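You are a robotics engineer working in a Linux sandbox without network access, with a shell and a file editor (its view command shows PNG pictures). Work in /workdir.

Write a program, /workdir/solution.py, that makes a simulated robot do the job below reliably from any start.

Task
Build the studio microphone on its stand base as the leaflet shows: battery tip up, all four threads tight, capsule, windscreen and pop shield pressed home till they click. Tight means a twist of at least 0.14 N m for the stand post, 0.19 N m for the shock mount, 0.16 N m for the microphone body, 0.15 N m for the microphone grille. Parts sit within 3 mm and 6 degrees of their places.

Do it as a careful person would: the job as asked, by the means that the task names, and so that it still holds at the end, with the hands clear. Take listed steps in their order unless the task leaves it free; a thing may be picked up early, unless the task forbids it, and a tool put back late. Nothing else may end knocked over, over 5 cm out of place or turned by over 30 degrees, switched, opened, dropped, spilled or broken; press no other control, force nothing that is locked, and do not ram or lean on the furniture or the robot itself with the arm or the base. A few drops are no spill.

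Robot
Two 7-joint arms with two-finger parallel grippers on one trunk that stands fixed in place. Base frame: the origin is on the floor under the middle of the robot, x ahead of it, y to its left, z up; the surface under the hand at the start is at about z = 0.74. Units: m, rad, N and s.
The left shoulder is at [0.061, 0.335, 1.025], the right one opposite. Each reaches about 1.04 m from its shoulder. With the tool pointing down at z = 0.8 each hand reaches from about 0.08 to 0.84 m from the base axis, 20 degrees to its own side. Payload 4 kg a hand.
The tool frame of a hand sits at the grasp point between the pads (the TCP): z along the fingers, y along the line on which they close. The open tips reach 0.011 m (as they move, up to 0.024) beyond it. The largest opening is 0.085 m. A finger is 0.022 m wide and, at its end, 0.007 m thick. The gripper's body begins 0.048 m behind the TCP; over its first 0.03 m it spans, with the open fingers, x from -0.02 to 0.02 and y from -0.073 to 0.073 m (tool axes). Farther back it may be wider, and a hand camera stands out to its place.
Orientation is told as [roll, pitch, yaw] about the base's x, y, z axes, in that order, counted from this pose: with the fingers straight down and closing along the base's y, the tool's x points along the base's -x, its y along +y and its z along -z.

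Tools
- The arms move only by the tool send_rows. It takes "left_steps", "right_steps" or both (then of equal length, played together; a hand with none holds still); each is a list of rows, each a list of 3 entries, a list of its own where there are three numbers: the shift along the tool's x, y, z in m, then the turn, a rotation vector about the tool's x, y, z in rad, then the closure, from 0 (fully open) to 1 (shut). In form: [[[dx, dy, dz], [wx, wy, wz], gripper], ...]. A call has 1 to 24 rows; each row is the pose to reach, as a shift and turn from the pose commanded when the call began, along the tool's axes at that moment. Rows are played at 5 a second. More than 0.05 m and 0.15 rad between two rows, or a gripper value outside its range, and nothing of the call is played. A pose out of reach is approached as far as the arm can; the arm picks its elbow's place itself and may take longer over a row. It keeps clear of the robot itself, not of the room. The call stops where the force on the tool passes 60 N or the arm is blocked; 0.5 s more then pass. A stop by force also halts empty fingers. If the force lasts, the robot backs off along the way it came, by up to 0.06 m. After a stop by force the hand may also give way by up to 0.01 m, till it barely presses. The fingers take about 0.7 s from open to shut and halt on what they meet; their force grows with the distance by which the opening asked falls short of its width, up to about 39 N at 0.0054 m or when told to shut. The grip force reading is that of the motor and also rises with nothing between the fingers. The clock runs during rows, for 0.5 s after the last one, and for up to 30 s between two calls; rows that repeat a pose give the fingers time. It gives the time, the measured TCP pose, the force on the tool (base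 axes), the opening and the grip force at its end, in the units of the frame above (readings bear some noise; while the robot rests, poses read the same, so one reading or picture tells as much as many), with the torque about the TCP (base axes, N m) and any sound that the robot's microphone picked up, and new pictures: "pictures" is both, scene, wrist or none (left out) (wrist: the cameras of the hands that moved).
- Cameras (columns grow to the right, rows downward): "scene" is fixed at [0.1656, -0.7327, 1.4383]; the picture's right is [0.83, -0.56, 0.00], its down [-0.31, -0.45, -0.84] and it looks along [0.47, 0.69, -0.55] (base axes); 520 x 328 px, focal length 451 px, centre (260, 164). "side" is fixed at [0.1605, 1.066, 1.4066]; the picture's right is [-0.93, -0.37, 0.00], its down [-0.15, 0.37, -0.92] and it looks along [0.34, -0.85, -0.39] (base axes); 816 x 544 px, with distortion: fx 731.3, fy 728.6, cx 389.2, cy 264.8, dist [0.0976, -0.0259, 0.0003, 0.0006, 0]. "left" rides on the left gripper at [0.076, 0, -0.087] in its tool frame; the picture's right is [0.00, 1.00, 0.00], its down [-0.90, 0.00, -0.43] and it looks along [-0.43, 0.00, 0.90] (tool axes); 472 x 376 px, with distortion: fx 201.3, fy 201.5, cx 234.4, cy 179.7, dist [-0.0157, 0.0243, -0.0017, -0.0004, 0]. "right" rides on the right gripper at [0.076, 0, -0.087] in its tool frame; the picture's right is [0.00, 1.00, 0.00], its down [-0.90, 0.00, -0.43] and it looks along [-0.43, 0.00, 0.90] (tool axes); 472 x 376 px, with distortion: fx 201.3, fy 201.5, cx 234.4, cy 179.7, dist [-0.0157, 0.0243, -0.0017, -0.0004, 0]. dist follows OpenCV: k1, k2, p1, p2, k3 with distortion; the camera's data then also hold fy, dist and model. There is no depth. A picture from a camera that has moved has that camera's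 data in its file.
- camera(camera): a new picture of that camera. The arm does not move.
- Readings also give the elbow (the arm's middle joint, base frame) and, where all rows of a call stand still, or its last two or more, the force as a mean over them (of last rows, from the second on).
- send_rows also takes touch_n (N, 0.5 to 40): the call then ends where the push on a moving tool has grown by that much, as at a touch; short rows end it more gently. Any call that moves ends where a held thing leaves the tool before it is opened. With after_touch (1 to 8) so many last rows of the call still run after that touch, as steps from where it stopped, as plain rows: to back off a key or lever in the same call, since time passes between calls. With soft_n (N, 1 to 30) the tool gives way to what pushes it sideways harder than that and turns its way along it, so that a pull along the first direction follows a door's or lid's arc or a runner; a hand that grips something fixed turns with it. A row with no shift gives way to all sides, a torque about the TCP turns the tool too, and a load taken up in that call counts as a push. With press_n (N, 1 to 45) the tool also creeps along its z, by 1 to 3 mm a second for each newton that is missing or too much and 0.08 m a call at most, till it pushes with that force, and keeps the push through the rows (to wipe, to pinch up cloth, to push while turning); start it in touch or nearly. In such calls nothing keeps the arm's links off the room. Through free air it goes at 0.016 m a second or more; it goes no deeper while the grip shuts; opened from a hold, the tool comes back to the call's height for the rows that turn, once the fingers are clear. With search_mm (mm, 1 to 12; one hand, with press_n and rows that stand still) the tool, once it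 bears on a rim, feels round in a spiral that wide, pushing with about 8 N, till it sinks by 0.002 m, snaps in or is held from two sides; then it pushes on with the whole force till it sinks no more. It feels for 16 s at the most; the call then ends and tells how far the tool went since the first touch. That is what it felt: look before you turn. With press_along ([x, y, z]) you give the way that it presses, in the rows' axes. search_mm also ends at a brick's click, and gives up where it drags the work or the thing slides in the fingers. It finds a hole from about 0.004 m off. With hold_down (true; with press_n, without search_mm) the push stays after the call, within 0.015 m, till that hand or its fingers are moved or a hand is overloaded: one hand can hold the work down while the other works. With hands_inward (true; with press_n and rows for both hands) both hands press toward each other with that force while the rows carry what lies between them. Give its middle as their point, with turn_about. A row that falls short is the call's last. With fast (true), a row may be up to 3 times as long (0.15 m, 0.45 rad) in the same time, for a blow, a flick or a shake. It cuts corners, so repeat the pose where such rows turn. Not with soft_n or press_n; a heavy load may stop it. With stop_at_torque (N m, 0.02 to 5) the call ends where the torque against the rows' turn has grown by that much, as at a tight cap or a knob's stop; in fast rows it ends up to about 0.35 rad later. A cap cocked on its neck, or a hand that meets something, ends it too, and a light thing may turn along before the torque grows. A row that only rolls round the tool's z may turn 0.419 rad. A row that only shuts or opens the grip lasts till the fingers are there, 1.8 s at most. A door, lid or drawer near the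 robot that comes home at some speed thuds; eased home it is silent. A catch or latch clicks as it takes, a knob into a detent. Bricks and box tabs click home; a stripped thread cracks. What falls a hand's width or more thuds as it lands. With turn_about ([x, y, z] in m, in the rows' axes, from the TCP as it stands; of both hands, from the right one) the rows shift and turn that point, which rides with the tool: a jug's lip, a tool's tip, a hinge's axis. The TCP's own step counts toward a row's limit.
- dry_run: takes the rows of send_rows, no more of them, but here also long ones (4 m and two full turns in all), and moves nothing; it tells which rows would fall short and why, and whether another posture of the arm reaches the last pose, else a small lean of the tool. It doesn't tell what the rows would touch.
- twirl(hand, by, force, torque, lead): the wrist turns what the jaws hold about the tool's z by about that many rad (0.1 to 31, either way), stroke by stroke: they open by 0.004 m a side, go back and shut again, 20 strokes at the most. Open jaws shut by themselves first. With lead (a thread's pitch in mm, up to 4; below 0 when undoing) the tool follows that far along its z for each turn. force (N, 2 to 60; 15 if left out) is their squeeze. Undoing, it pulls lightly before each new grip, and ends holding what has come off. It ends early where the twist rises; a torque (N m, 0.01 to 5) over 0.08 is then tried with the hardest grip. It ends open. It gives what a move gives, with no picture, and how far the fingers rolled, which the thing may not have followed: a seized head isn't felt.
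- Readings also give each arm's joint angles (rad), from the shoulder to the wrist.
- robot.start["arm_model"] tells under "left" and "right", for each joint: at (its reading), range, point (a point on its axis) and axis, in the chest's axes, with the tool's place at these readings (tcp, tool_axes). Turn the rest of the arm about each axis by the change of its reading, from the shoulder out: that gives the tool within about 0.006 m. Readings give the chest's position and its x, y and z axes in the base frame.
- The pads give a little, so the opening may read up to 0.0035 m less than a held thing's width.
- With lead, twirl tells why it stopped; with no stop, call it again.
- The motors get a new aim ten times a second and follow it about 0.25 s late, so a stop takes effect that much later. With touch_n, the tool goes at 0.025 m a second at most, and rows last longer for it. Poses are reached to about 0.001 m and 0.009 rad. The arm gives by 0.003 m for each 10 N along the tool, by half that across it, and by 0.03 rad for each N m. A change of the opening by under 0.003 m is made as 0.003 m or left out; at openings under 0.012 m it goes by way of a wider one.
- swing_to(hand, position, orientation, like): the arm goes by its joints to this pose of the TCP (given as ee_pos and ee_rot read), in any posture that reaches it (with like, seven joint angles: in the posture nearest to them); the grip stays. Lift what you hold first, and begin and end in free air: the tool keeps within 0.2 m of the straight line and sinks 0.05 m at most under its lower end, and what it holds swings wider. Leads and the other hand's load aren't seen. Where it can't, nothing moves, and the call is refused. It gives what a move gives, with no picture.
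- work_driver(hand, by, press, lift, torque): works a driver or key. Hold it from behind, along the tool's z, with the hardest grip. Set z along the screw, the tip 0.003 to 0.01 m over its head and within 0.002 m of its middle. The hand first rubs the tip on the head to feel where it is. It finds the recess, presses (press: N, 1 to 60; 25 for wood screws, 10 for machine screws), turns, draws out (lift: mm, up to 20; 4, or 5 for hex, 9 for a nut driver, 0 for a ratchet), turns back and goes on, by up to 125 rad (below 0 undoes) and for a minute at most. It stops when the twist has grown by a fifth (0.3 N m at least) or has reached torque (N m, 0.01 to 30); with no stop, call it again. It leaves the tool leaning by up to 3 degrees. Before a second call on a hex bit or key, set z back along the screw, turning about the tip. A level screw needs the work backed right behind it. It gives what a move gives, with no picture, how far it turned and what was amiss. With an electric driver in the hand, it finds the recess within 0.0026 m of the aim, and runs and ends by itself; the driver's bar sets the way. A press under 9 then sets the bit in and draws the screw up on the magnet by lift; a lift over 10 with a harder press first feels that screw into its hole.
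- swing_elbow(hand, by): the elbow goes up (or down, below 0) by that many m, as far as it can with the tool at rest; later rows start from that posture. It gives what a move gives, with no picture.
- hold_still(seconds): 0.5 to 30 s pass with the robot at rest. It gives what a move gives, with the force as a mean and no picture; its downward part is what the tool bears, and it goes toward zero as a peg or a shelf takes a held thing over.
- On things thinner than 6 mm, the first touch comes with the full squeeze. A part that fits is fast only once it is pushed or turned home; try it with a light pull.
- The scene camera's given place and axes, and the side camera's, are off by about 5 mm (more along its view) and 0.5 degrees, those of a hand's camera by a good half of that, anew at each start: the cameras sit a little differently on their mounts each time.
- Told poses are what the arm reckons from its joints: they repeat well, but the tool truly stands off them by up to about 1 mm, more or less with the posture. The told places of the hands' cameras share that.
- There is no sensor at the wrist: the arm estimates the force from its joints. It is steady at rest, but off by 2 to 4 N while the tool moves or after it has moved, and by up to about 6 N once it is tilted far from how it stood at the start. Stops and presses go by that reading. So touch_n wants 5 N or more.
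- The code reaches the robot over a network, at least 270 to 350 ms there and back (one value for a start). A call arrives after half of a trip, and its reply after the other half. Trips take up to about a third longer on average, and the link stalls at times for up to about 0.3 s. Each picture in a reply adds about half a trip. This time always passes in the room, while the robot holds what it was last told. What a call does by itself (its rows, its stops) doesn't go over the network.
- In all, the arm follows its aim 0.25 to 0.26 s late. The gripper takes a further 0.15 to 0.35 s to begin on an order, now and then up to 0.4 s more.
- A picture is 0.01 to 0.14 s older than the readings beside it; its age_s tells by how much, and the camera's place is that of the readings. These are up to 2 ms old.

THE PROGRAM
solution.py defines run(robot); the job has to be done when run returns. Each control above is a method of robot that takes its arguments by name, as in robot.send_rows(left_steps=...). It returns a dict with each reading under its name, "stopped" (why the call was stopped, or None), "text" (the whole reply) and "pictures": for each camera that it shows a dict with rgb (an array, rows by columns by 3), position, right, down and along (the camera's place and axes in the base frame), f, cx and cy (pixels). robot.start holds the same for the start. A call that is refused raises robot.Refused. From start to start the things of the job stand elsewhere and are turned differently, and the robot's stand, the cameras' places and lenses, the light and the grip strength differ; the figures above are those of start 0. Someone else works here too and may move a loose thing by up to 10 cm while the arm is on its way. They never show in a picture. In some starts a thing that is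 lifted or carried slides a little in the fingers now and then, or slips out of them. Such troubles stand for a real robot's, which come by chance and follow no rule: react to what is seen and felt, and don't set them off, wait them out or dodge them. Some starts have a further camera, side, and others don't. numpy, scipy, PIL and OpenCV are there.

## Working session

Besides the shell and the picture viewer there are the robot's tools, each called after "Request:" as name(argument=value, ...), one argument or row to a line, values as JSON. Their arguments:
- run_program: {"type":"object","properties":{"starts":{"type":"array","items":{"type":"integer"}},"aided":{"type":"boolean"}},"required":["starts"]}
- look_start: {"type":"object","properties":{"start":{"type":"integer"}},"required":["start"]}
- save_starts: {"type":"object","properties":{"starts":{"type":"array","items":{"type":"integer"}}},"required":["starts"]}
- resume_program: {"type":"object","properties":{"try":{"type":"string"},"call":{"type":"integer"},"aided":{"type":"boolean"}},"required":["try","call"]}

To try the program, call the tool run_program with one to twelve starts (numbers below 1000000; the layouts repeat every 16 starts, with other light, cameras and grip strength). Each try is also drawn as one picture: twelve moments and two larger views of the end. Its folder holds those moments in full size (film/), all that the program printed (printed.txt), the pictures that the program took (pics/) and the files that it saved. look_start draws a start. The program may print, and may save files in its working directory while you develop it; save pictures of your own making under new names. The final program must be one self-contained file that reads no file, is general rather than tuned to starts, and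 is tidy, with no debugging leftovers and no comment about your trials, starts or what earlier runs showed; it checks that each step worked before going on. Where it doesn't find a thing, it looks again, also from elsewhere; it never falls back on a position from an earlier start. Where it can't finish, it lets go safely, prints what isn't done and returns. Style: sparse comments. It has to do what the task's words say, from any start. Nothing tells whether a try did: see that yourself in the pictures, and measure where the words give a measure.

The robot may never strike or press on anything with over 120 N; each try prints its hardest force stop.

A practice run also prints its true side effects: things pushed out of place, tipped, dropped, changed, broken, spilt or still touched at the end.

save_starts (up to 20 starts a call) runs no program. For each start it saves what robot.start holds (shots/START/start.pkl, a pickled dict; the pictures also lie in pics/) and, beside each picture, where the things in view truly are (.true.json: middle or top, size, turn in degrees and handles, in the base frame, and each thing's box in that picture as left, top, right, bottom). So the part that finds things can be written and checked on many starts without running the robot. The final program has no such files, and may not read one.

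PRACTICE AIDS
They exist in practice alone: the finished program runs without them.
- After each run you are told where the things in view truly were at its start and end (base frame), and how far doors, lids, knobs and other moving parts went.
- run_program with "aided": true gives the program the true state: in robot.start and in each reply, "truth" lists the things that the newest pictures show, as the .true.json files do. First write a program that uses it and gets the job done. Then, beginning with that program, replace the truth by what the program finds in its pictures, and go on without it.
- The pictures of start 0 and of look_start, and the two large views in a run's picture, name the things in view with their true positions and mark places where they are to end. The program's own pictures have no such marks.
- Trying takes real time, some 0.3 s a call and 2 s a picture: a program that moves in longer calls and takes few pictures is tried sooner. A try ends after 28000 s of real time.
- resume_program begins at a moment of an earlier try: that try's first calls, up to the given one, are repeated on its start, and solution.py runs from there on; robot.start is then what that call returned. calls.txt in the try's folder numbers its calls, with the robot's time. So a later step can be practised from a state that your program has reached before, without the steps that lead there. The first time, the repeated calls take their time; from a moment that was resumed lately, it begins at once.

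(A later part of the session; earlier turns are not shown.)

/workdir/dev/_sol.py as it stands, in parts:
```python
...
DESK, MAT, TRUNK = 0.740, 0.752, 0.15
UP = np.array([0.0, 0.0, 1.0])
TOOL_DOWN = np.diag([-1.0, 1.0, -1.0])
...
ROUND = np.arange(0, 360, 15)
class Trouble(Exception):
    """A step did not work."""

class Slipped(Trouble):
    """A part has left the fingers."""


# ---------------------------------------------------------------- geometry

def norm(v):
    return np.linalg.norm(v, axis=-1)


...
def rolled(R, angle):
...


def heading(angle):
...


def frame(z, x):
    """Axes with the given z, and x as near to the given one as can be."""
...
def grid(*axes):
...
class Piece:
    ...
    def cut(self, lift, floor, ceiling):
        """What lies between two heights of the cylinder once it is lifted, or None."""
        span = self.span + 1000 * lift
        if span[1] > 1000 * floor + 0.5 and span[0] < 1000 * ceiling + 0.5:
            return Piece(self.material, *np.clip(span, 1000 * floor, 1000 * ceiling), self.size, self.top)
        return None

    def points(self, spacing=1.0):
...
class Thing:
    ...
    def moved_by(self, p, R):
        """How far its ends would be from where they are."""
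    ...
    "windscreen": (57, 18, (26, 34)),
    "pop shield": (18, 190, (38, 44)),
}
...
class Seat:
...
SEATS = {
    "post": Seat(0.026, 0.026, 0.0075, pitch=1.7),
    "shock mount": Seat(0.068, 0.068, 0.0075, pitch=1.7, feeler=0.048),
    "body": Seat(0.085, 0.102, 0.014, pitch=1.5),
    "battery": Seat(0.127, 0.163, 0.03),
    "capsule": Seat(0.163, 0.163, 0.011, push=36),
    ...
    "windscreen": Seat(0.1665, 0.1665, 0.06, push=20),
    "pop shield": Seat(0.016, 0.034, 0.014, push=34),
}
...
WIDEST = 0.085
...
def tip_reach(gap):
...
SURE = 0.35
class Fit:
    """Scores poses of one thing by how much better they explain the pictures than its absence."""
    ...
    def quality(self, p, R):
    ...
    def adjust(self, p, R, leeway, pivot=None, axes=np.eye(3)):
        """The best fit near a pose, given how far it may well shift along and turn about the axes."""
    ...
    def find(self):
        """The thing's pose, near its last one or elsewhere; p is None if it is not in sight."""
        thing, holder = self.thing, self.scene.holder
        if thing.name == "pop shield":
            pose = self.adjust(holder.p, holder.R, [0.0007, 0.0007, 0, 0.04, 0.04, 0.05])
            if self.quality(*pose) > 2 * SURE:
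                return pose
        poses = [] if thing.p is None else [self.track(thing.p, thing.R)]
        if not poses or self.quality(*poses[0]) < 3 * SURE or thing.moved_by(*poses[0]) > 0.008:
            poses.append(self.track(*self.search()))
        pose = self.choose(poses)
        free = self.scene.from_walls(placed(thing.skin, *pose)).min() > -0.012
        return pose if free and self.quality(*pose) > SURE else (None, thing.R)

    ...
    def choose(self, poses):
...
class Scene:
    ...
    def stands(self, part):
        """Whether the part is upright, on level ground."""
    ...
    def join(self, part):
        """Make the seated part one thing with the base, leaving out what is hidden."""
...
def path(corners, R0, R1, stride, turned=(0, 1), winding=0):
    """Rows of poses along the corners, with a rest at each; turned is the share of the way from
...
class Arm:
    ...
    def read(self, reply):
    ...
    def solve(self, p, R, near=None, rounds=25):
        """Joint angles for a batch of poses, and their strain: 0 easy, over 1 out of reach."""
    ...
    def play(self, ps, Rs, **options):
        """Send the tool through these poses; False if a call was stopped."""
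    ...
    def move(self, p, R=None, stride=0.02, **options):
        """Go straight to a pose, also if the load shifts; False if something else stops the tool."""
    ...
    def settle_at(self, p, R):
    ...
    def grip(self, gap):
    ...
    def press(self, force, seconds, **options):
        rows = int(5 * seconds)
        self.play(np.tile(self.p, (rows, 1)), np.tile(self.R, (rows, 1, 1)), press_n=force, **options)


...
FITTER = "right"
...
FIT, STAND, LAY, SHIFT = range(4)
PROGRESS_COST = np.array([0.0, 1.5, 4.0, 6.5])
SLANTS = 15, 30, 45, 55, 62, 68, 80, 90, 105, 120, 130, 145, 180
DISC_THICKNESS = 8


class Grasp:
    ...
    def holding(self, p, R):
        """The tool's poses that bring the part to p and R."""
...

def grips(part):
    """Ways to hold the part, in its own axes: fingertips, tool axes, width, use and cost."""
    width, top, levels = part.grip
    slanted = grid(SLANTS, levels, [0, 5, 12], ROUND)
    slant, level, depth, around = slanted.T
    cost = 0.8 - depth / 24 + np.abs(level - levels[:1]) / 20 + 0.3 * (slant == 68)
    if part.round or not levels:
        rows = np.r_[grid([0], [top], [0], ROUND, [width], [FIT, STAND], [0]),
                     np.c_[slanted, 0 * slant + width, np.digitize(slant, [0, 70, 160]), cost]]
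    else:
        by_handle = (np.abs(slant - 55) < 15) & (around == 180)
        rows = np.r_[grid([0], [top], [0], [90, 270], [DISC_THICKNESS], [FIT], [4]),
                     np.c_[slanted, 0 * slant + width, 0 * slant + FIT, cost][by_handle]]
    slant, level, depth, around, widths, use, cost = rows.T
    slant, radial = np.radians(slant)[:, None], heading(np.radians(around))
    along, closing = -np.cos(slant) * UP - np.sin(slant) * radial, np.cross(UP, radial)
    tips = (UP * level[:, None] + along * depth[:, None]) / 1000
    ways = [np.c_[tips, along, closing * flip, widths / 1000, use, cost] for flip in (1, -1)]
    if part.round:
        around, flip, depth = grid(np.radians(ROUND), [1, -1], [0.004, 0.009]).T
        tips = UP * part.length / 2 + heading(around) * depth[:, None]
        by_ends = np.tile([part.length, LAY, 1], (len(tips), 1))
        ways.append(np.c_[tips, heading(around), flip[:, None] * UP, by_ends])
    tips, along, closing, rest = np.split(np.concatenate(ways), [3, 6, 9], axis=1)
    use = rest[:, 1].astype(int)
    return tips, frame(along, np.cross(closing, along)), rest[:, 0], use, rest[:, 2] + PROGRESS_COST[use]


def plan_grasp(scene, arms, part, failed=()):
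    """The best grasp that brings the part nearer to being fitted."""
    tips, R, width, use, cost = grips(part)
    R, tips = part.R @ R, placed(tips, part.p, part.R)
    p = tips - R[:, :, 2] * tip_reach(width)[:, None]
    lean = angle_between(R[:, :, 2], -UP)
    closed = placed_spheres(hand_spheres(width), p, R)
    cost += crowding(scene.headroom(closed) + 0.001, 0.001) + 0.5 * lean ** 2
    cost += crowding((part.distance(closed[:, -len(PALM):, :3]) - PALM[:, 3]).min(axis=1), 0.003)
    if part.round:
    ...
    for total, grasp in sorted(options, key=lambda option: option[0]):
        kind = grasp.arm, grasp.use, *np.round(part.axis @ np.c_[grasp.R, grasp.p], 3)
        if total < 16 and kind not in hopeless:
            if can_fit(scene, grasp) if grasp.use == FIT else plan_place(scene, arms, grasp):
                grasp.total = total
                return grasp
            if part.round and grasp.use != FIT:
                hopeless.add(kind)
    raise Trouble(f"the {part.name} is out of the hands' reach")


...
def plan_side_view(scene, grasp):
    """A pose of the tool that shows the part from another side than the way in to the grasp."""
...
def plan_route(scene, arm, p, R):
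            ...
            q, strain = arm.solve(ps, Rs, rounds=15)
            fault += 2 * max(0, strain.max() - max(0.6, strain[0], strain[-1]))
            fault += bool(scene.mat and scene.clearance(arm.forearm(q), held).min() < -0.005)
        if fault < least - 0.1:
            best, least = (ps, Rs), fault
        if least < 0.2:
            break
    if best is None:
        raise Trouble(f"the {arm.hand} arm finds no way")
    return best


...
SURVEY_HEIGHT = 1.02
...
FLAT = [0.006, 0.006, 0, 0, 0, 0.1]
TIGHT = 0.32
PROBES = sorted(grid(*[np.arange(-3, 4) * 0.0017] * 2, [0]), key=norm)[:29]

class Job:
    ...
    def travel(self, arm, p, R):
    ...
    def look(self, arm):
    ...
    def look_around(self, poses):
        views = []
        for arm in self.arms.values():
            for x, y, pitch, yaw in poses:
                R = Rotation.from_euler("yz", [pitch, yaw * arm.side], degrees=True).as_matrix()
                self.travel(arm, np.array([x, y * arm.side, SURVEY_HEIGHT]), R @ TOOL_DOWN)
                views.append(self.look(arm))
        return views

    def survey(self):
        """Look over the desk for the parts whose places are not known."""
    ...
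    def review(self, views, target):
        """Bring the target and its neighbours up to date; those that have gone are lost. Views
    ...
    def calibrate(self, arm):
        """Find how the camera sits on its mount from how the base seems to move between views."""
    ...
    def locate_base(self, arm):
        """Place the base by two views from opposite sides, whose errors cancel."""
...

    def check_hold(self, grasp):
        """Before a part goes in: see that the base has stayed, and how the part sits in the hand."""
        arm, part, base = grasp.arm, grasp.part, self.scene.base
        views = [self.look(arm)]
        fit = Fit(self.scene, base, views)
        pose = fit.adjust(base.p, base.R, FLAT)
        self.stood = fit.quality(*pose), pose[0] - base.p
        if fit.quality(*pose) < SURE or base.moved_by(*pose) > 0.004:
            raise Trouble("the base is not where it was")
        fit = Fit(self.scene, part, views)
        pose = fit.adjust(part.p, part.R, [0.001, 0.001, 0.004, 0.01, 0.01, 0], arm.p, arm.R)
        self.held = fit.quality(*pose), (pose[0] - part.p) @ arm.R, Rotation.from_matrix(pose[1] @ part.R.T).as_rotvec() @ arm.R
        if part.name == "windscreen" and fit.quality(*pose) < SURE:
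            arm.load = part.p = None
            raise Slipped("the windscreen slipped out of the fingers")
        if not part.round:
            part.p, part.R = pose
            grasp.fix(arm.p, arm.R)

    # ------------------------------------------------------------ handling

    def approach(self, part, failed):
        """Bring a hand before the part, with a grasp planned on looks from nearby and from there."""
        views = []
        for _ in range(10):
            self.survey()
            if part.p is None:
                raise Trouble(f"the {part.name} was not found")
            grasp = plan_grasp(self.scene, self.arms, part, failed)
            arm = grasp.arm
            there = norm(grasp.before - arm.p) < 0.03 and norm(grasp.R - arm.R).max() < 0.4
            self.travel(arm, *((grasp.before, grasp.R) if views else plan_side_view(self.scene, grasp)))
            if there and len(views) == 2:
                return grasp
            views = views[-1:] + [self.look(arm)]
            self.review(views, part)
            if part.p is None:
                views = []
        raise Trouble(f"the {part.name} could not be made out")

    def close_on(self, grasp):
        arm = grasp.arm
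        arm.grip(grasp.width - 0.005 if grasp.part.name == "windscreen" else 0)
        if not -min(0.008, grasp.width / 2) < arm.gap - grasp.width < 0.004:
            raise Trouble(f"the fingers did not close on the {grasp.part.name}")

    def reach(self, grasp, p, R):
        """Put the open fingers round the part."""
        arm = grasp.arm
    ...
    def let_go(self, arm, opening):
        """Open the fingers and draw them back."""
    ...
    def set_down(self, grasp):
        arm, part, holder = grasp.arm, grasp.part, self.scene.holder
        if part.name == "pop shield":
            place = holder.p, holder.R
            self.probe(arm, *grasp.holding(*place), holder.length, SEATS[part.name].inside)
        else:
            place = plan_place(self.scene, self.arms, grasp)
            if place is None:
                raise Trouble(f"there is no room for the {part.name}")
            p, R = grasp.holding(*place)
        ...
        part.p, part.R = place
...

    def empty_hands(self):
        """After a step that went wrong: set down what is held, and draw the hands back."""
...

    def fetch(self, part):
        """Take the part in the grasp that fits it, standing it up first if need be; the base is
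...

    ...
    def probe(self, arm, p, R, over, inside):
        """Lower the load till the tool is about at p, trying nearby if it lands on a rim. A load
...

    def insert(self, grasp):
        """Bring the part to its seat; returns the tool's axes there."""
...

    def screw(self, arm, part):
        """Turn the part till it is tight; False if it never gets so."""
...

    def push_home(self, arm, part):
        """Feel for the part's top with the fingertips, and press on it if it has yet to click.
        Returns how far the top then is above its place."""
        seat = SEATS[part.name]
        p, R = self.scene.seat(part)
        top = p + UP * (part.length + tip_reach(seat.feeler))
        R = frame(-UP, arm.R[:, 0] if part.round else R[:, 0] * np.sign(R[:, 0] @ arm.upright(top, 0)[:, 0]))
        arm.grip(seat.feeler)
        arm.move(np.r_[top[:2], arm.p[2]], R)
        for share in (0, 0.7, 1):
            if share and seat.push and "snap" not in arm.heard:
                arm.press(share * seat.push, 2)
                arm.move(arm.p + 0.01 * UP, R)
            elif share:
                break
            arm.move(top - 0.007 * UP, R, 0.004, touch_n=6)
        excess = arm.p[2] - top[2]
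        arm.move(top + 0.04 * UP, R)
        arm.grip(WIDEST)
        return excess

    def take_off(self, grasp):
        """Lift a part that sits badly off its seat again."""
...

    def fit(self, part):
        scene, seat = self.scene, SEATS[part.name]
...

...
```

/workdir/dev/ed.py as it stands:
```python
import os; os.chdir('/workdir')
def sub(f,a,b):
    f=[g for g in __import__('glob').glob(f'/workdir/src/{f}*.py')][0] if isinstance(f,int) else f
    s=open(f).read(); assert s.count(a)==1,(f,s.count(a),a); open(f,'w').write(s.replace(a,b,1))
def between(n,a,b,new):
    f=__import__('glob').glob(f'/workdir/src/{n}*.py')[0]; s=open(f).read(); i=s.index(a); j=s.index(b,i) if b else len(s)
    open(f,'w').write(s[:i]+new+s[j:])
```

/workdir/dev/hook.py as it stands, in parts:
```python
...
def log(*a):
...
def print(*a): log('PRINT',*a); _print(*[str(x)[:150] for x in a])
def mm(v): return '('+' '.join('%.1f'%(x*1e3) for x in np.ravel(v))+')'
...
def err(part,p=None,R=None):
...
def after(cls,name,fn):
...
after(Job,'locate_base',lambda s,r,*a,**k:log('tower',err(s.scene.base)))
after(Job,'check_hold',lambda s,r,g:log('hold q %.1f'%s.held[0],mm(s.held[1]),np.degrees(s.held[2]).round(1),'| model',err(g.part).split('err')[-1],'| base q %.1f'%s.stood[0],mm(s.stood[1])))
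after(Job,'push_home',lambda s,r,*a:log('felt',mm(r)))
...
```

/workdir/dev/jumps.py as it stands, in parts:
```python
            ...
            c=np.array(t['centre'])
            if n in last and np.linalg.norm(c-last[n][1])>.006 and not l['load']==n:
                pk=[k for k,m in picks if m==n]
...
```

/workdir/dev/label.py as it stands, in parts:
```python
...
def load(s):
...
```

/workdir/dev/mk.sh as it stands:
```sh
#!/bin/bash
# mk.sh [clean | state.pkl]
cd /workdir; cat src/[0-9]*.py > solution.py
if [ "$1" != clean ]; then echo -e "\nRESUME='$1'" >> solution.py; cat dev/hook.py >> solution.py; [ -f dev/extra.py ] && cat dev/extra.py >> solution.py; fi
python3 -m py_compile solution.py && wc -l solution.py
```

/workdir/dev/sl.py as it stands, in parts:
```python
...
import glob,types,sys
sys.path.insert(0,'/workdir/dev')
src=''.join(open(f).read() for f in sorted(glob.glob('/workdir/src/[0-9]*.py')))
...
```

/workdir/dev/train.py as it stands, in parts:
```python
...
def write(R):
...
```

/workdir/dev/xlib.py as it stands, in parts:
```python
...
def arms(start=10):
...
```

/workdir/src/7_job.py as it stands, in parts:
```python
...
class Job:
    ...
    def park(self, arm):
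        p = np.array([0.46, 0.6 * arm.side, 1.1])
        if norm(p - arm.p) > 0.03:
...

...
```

```bash
cd /workdir; export OMP_NUM_THREADS=1 OPENBLAS_NUM_THREADS=1; sed -i "s/if n in last and/if 'plug' not in n and n in last and/" dev/jumps.py; cat > /tmp/e.py <<'E'
import sys; sys.path.insert(0,'/workdir/dev')
from ed import *
sub(1,'''class Slipped(Trouble):
    """A part has left the fingers."""
''','''class Slipped(Trouble):
    """A part has left the fingers."""


class NoWay(Trouble):
    """No route leads to a pose."""
''')
sub(1,'"pop shield": (18, 190, (38, 44)),','"pop shield": (18, None, (38, 44)),')
sub(1,'Seat(0.016, 0.034, 0.014, push=34)','Seat(0.016, 0.034, 0.005, push=30)')
sub(5,'''        self.play(np.tile(self.p, (rows, 1)), np.tile(self.R, (rows, 1, 1)), press_n=force, **options)''',
'''        self.play(np.tile(self.p, (rows, 1)), np.tile(self.R, (rows, 1, 1)), press_n=force,
                  press_along=(-UP @ self.R).tolist(), **options)''')
sub(6,'DISC_THICKNESS = 8\n','')
between(6,'def grips(part)','def plan_grasp','''def grips(part):
    """Ways to hold the part, in its own axes: fingertips, tool axes, width, use and cost."""
    width, top, levels = part.grip
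    slant, level, depth, around = (rows := grid(SLANTS, levels, [0, 5, 12], ROUND)).T
    cost = 0.8 - depth / 24 + np.abs(level - levels[:1]) / 20 + 0.3 * (slant == 68)
    if part.name == "pop shield":
        rows = np.c_[rows, np.full(len(rows), FIT), cost][(np.abs(slant - 55) < 15) & (around == 180)]
    else:
        rows = np.r_[grid([0], [top], [0], ROUND, [FIT, STAND], [0]),
                     np.c_[rows, np.digitize(slant, [0, 70, 160]), cost]]
    slant, level, depth, around, use, cost = rows.T
    slant, radial = np.radians(slant)[:, None], heading(np.radians(around))
    along, closing = -np.cos(slant) * UP - np.sin(slant) * radial, np.cross(UP, radial)
    tips = (UP * level[:, None] + along * depth[:, None]) / 1000
    ways = [np.c_[tips, along, closing * flip, np.full(len(rows), width / 1000), use, cost]
            for flip in (1, -1)]
    if part.round:
        around, flip, depth = grid(np.radians(ROUND), [1, -1], [0.004, 0.009]).T
        tips = UP * part.length / 2 + heading(around) * depth[:, None]
        by_ends = np.tile([part.length, LAY, 1], (len(tips), 1))
        ways.append(np.c_[tips, heading(around), flip[:, None] * UP, by_ends])
    tips, along, closing, rest = np.split(np.concatenate(ways), [3, 6, 9], axis=1)
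    use = rest[:, 1].astype(int)
    return tips, frame(along, np.cross(closing, along)), rest[:, 0], use, rest[:, 2] + PROGRESS_COST[use]


''')
sub(6,'''        raise Trouble(f"the {arm.hand} arm finds no way")''','''        raise NoWay(f"the {arm.hand} arm finds no way")''')
sub(6,'''    raise Trouble(f"the {part.name} is out of the hands' reach")
''','''    return None
''')
sub(6,'''    """The best grasp that brings the part nearer to being fitted."""''','''    """The best grasp that brings the part nearer to being fitted, or None."""''')
between(4,'''        thing, holder = self.thing, self.scene.holder''','''        poses = [] if thing.p is None''','''        thing, scene = self.thing, self.scene
        if thing.name == "pop shield":
            slots = [(scene.holder.p, scene.holder.R)] + [scene.seat(thing)] * ("windscreen" not in scene.parts)
            pose = self.choose([self.adjust(*slot, [0.0007, 0.0007, 0, 0.04, 0.04, 0.05]) for slot in slots])
            if self.quality(*pose) > 2 * SURE:
                return pose
''')

sub(7,'''                self.travel(arm, np.array([x, y * arm.side, SURVEY_HEIGHT]), R @ TOOL_DOWN)
                views.append(self.look(arm))''','''                with suppress(NoWay):
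                    self.travel(arm, np.array([x, y * arm.side, SURVEY_HEIGHT]), R @ TOOL_DOWN)
                    views.append(self.look(arm))''')
between(7,'    def check_hold','    # ------------------------------------------------------------ handling','''    def check_hold(self, arm):
        """Before a part goes in: see that the base has stayed. The grip hardly feels the soft
        windscreen, so that is looked for as well."""
        part, base, views = arm.load.part, self.scene.base, [self.look(arm)]
        fit = Fit(self.scene, base, views)
        pose = fit.adjust(base.p, base.R, FLAT)
        if fit.quality(*pose) < SURE or base.moved_by(*pose) > 0.006:
            pose = fit.find()
            if pose[0] is not None:
                base.p, base.R = pose
            raise Trouble("the base is not where it was")
        if part.name == "windscreen":
            fit = Fit(self.scene, part, views)
            if fit.quality(*fit.adjust(part.p, part.R, [0.001, 0.001, 0.004, 0, 0, 0])) < SURE:
                arm.load = part.p = None
                raise Slipped("the windscreen slipped out of the fingers")

''')
between(7,'    def approach','    def close_on','''    def approach(self, part, failed):
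        """Bring a hand before the part, with a grasp planned on looks from nearby and from there."""
        views = []
        for _ in range(14):
            self.survey()
            if part.p is None:
                raise Trouble(f"the {part.name} was not found")
            grasp = plan_grasp(self.scene, self.arms, part, failed)
            if grasp is None:
                part.p = None
                raise Trouble(f"the {part.name} is out of the hands' reach")
            arm = grasp.arm
            there = norm(grasp.before - arm.p) < 0.03 and norm(grasp.R - arm.R).max() < 0.4
            try:
                self.travel(arm, *((grasp.before, grasp.R) if views else plan_side_view(self.scene, grasp)))
            except NoWay:
                failed.append(grasp)
                continue
            if there and len(views) == 2:
                return grasp
            views = views[-1:] + [self.look(arm)]
            self.review(views, part)
            if part.p is None:
                views = []
        raise Trouble(f"the {part.name} could not be made out")

''')
sub(7,'''            self.probe(arm, *grasp.holding(*place), holder.length, SEATS[part.name].inside)
''','''            self.feel_in(arm, *grasp.holding(*place), holder.length)
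''')
between(7,'    def insert','    def screw','''    def feel_in(self, arm, p, R, over):
        """Lower the pop shield till the tool is about at p, and let the tool feel for the slot
        if the tang lands on its rim. False if it does not sink near there."""
        self.travel(arm, p + UP * (over + 0.016), R)
        arm.settle_at(p + UP * (over + 0.016), R)
        arm.move(p - 0.004 * UP, R, 0.002, touch_n=5)
        if arm.p[2] - p[2] > SEATS["pop shield"].inside:
            arm.press(9, 0.4, search_mm=6)
        return norm(arm.p[:2] - p[:2]) < 0.0075 and arm.p[2] - p[2] < over - 0.003

    def present(self, grasp, over):
        """Bring the part near its seat; returns the tool's pose that will seat it."""
        arm, part = grasp.arm, grasp.part
        p, R = grasp.holding(*self.scene.seat(part))
        if part.round:
            Rs = rolled(grasp.R, np.linspace(-np.pi, np.pi, 13))
            strain = arm.solve(np.tile(p, (13, 1)), Rs)[1]
            R = frame(-UP, Rs[np.argmin(strain + 0.1 * norm(Rs - grasp.R).max(axis=1))][:, 0])
        self.travel(arm, p + UP * (over + 0.016) + 0.05 * self.scene.base.R[:, 0], R)
        self.check_hold(arm)
        arm.heard = ""
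        return p, R

''')
between(7,'    def push_home','    def take_off','''    def push_home(self, arm, part):
        """Feel for the part's top with the fingertips, and press on it if it has yet to click.
        Returns how far the top then is above its place."""
        seat, R = SEATS[part.name], frame(-UP, arm.R[:, 0])
        top = self.scene.base.p + UP * (seat.bottom + part.length + tip_reach(seat.feeler))
        arm.grip(seat.feeler)
        arm.move(np.r_[top[:2], arm.p[2]], R)
        for share in (0.7, 1, 0):
            arm.move(top - 0.007 * UP, R, 0.004, touch_n=6)
            excess = arm.p[2] - top[2]
            if not share * seat.push or "snap" in arm.heard or not -0.005 < excess < 0.012:
                break
            arm.press(share * seat.push, 2)
            arm.move(arm.p + 0.01 * UP, R)
        arm.move(top + 0.04 * UP, R)
        arm.grip(WIDEST)
        return excess

''')
between(7,'    def fit(self',None,'''    def fit(self, grasp):
        """Put a round part on the microphone, and screw or press it home."""
        arm, part, scene, seat = grasp.arm, grasp.part, self.scene, SEATS[grasp.part.name]
        over, grasp.opening = scene.base.length - seat.bottom, grasp.width + 0.016
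        p, R = self.present(grasp, over)
        try:
            self.probe(arm, p, R, over, seat.inside)
        except Slipped as slip:
            print(slip)
        held, arm.load = bool(arm.load), None
        part.p, part.R = scene.seat(part)
        for _ in range(3):
            tight = held and seat.pitch and self.screw(arm, part)
            self.let_go(arm, grasp.width + 0.008)
            excess = self.push_home(arm, part)
            if excess < -0.005:
                part.p = None
                raise Trouble(f"the {part.name} did not stay on")
            if excess < 0.002 and (tight or not seat.pitch) and ("snap" in arm.heard or not seat.push):
                return
            print(f"the {part.name} is not home yet")
            self.reach(grasp, p + excess * UP, R)
            self.close_on(grasp)
            held = True
        self.take_off(grasp)
        raise Trouble(f"the {part.name} would not go home")

    def plug_in(self, grasp):
        """Put the pop shield's tang in its socket, and press till it clicks."""
        arm, part, seat = grasp.arm, grasp.part, SEATS[grasp.part.name]
        over = seat.joint - seat.bottom
        p, R = self.present(grasp, over)
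        with suppress(Slipped):
            for offset in SLOT_GUESSES @ self.scene.base.R.T:
                if self.feel_in(arm, p + offset, R, over):
                    arm.press(seat.push, 2)
                if "snap" in arm.heard:
                    break
                arm.move(arm.p + UP * (over + 0.006), R, 0.004, touch_n=12)
        if "snap" not in arm.heard:
            raise Trouble("the pop shield did not click home")
        part.p, part.R = self.scene.seat(part)
        self.let_go(arm, grasp.width + 0.012)

    def advance(self):
        """Do the next step."""
        scene, base = self.scene, self.scene.base
        self.survey()
        if base not in scene.fitted or base.p is None or not scene.stands(base):
            self.fetch(base)
            scene.fitted += [base] * (base not in scene.fitted)
        for arm in self.arms.values():
            if not arm.correction.any():
                self.calibrate(arm)
        self.locate_base(self.arms[FITTER])
        part = scene.parts[self.remaining()[0]]
        (self.fit if part.round else self.plug_in)(self.fetch(part))
        scene.join(part)

    def remaining(self):
        done = [part.name for part in self.scene.fitted]
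        return [name for name in SEATS if name not in done]

    def attempt(self, action, *arguments):
        try:
            action(*arguments)
        except (Trouble, self.robot.Refused) as trouble:
            print(trouble)
            return False
        return True


def run(robot):
    job, setbacks = Job(robot), 0
    while job.remaining() and setbacks < 6:
        if job.attempt(job.advance):
            setbacks = 0
        else:
            setbacks += 1
            job.empty_hands()
    for arm in job.arms.values():
        job.attempt(job.park, arm)
    if job.remaining():
        print("Not fitted:", ", ".join(job.remaining()))
''')
between(7,'    def empty_hands','    def fetch','''    def put_anywhere(self, arm):
        """Lower the load straight down till it bears, and let go."""
        part = arm.load.part
        arm.move(arm.p - (arm.p[2] - DESK) * UP, stride=0.005, touch_n=6)
        arm.load = part.p = None

    def empty_hands(self):
        """After a step that went wrong: set down what is held, and draw the hands back."""
        for arm in self.arms.values():
            if arm.load:
                self.attempt(self.set_down, arm.load)
            if arm.load:
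                self.attempt(self.put_anywhere, arm)
            if arm.closure > 0:
                self.attempt(self.let_go, arm, arm.gap + 0.012)

''')
sub(7,'''PROBES = sorted''','''SLOT_GUESSES = np.array([(0, 0, 0), (-4, 0, 0), (4, 0, 0), (0, 4, 0), (0, -4, 0), (-8, 0, 0), (8, 0, 0)]) / 1000
PROBES = sorted''')
H='/workdir/dev/hook.py'
s=open(H).read(); i=s.index("after(Job,'check_hold'"); j=s.index('\n',i)
s=s[:i]+"after(Job,'check_hold',lambda s,r,a:log('hold',err(a.load.part).split('err')[-1]))\nafter(Job,'feel_in',lambda s,r,a,p,*k:log('feel_in',r,mm((a.p-p)@s.scene.base.R)))"+s[j:]
open(H,'w').write(s)
E
python3 /tmp/e.py; dev/mk.sh /workdir/runs/023_start2/state702.pkl; grep -n 'PRINT\|== step' runs/023_start2/log.txt | tail -8; tail -3 runs/023_start2/calls.txt | cut -c1-200
```

```text
1631 solution.py
154:630 1919 == step pop shield
164:670 2006 PRINT the pop shield slipped out of the fingers
168:685 2044 PRINT the pop shield did not stay on
169:685 2044 == step pop shield
171:702 2080 PRINT the pop shield is out of the hands' reach
172:702 2080 == step pop shield
173:702 2080 PRINT the pop shield is out of the hands' reach
174:703 2087 PRINT Not fitted: pop shield
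701 2080.5 s send_rows
702 2080.9 s camera
703 2086.7 s send_rows
```

Request:
resume_program(
  try="023_start2",
  call=702,
  aided=true,
)

```text
start 2: the program ran to its end; ended at 2213 s after 53 calls; force stops 0; side effects: none; picture: runs/025_start2/film.png
truly, at the start (base frame, m): stand base middle [0.635, -0.015, 0.77], turned -90.0 degrees; microphone battery middle [0.761, -0.122, 0.777], turned -109.0 degrees; stand post middle [0.736, 0.133, 0.763], turned -93.0 degrees; shock mount middle [0.571, 0.149, 0.769], turned -117.0 degrees; microphone body middle [0.756, 0.207, 0.774], turned -149.0 degrees; microphone capsule middle [0.74, -0.258, 0.765], turned -145.0 degrees; microphone grille middle [0.677, -0.126, 0.774], turned -56.0 degrees; foam windscreen middle [0.556, -0.292, 0.776], turned -7.0 degrees; pop shield middle [0.673, 0.213, 0.861], turned -90.0 degrees; blue plug middle [0.604, 0.397, 0.747], turned -90.0 degrees; blue plug middle [0.604, 0.437, 0.747], turned -90.0 degrees; yellow plug middle [0.589, 0.481, 0.747], turned -90.0 degrees; yellow plug middle [0.589, 0.521, 0.747], turned -90.0 degrees; blue patch lead middle [0.724, 0.417, 0.743]
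truly, at the end (base frame, m): stand base middle [0.432, -0.03, 0.758], turned 27.0 degrees; microphone battery middle [0.432, -0.03, 0.892], turned -114.0 degrees; stand post middle [0.432, -0.03, 0.792], turned -114.0 degrees; shock mount middle [0.432, -0.03, 0.825], turned -131.0 degrees; microphone body middle [0.432, -0.03, 0.864], turned 172.0 degrees; microphone capsule middle [0.432, -0.03, 0.92], turned 127.0 degrees; microphone grille middle [0.432, -0.03, 0.923], turned 131.0 degrees; foam windscreen middle [0.432, -0.03, 0.934], turned 16.0 degrees; pop shield middle [0.456, -0.077, 0.865], turned -154.0 degrees; mailer left wall top middle [0.463, -0.61, 0.741], turned to 0.0 degrees (shut 90.0, open 0.0); mailer left inner wall middle [0.463, -0.576, 0.741], turned to 0.0 degrees (shut 90.0, open 0.0); mailer left outer wall middle [0.463, -0.645, 0.741], turned to 0.0 degrees (shut 90.0, open 0.0); tuner box middle [0.483, -0.478, 0.749], turned -3.0 degrees; mailer left front ear middle [0.366, -0.65, 0.741], turned to -0.0 degrees (shut 90.0, open 0.0); mailer left back ear middle [0.56, -0.65, 0.741], turned to 0.0 degrees (shut 90.0, open 0.0); plectrum tin middle [0.378, -0.48, 0.748], turned -84.0 degrees
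truly, parts that move: mailer left wall top turns from 90 (shut) to 0 (open) degrees: 0 at the start, 0 to 0 on the way, 0 at the end; mailer left inner wall turns from 90 (shut) to 0 (open) degrees: 0 at the start, 0 to 0 on the way, 0 at the end; mailer left outer wall turns from 90 (shut) to 0 (open) degrees: 0 at the start, 0 to 0 on the way, 0 at the end; mailer left front ear turns from 90 (shut) to 0 (open) degrees: -0 at the start, -0 to -0 on the way, -0 at the end; mailer left back ear turns from 90 (shut) to 0 (open) degrees: 0 at the start, 0 to 0 on the way, 0 at the end; mailer left lid wing turns from 90 (shut) to 0 (open) degrees: 0 at the start, 0 to 0 on the way, 0 at the end
the pop shield is out of the hands' reach
```

```bash
cd /workdir; cut -c1-200 runs/025_start2/log.txt | head -40
```

```text
702    0 == step pop shield
707 2095 tower at (432.3 -30.1 758.0) tilt 0 err (0.3 -0.1 0.0) dtilt 0 dyaw 2.3
707 2095 PRINT the pop shield is out of the hands' reach
707 2095 == step pop shield
707 2095 survey for: ['pop shield']
731 2152 tower at (432.3 -30.1 758.0) tilt 0 err (0.3 -0.1 0.0) dtilt 0 dyaw -2.0
733 2157 review 1 pop shield at (475.7 -205.8 746.0) tilt 90 err (0.7 -1.8 1.0) dtilt -1 q 3.0 
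735 2160 review 2 pop shield at (474.7 -205.1 746.0) tilt 90 err (-0.3 -1.1 1.0) dtilt -1 q 2.9 
736 2163 pick pop shield r F a68 lean 22 m12 cost 1.5
747 2189 hold  (-0.6 -1.3 1.0) dtilt -1
749 2194     touch at +22.6 F [0.3 0.8 0.9]
750 2199     send_rows ['the right tool went since the first touch: [0.0005, 0.0018, -0.0168]', 'stopped in row 2 (right hand): it sank and bears again, or is held from two sides; the commanded pose i
750 2199     press 9 (466.3 -97.7 804.1) [ 0.2 -0.3  3.6]
750 2199 feel_in True (-1.4 1.1 1.6)
751 2202     send_rows ['heard: snap']
751 2202     press 30 (466.0 -98.1 802.2) [-4.1 -3.4 28.6]
755 2212 end real 42 cpu 5
```

View /workdir/runs/025_start2/film.png

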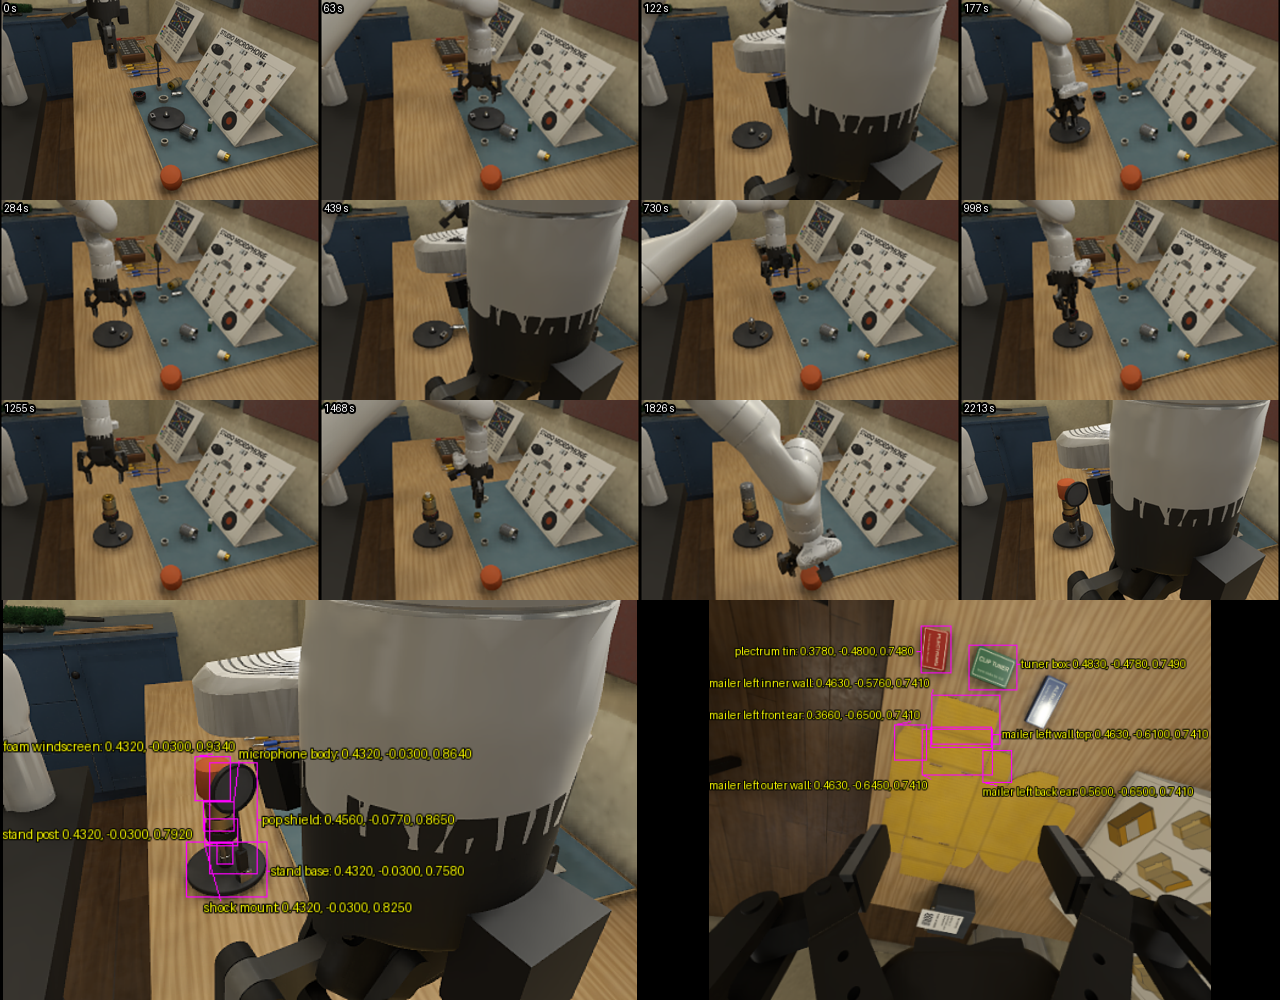

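```bash
cd /workdir; sed -i 's/p = np.array(\[0.46, 0.6 \* arm.side, 1.1\])/p = np.array([0.54, 0.6 * arm.side, 1.1])/' src/7_job.py
dev/mk.sh
```

```text
1631 solution.py
```

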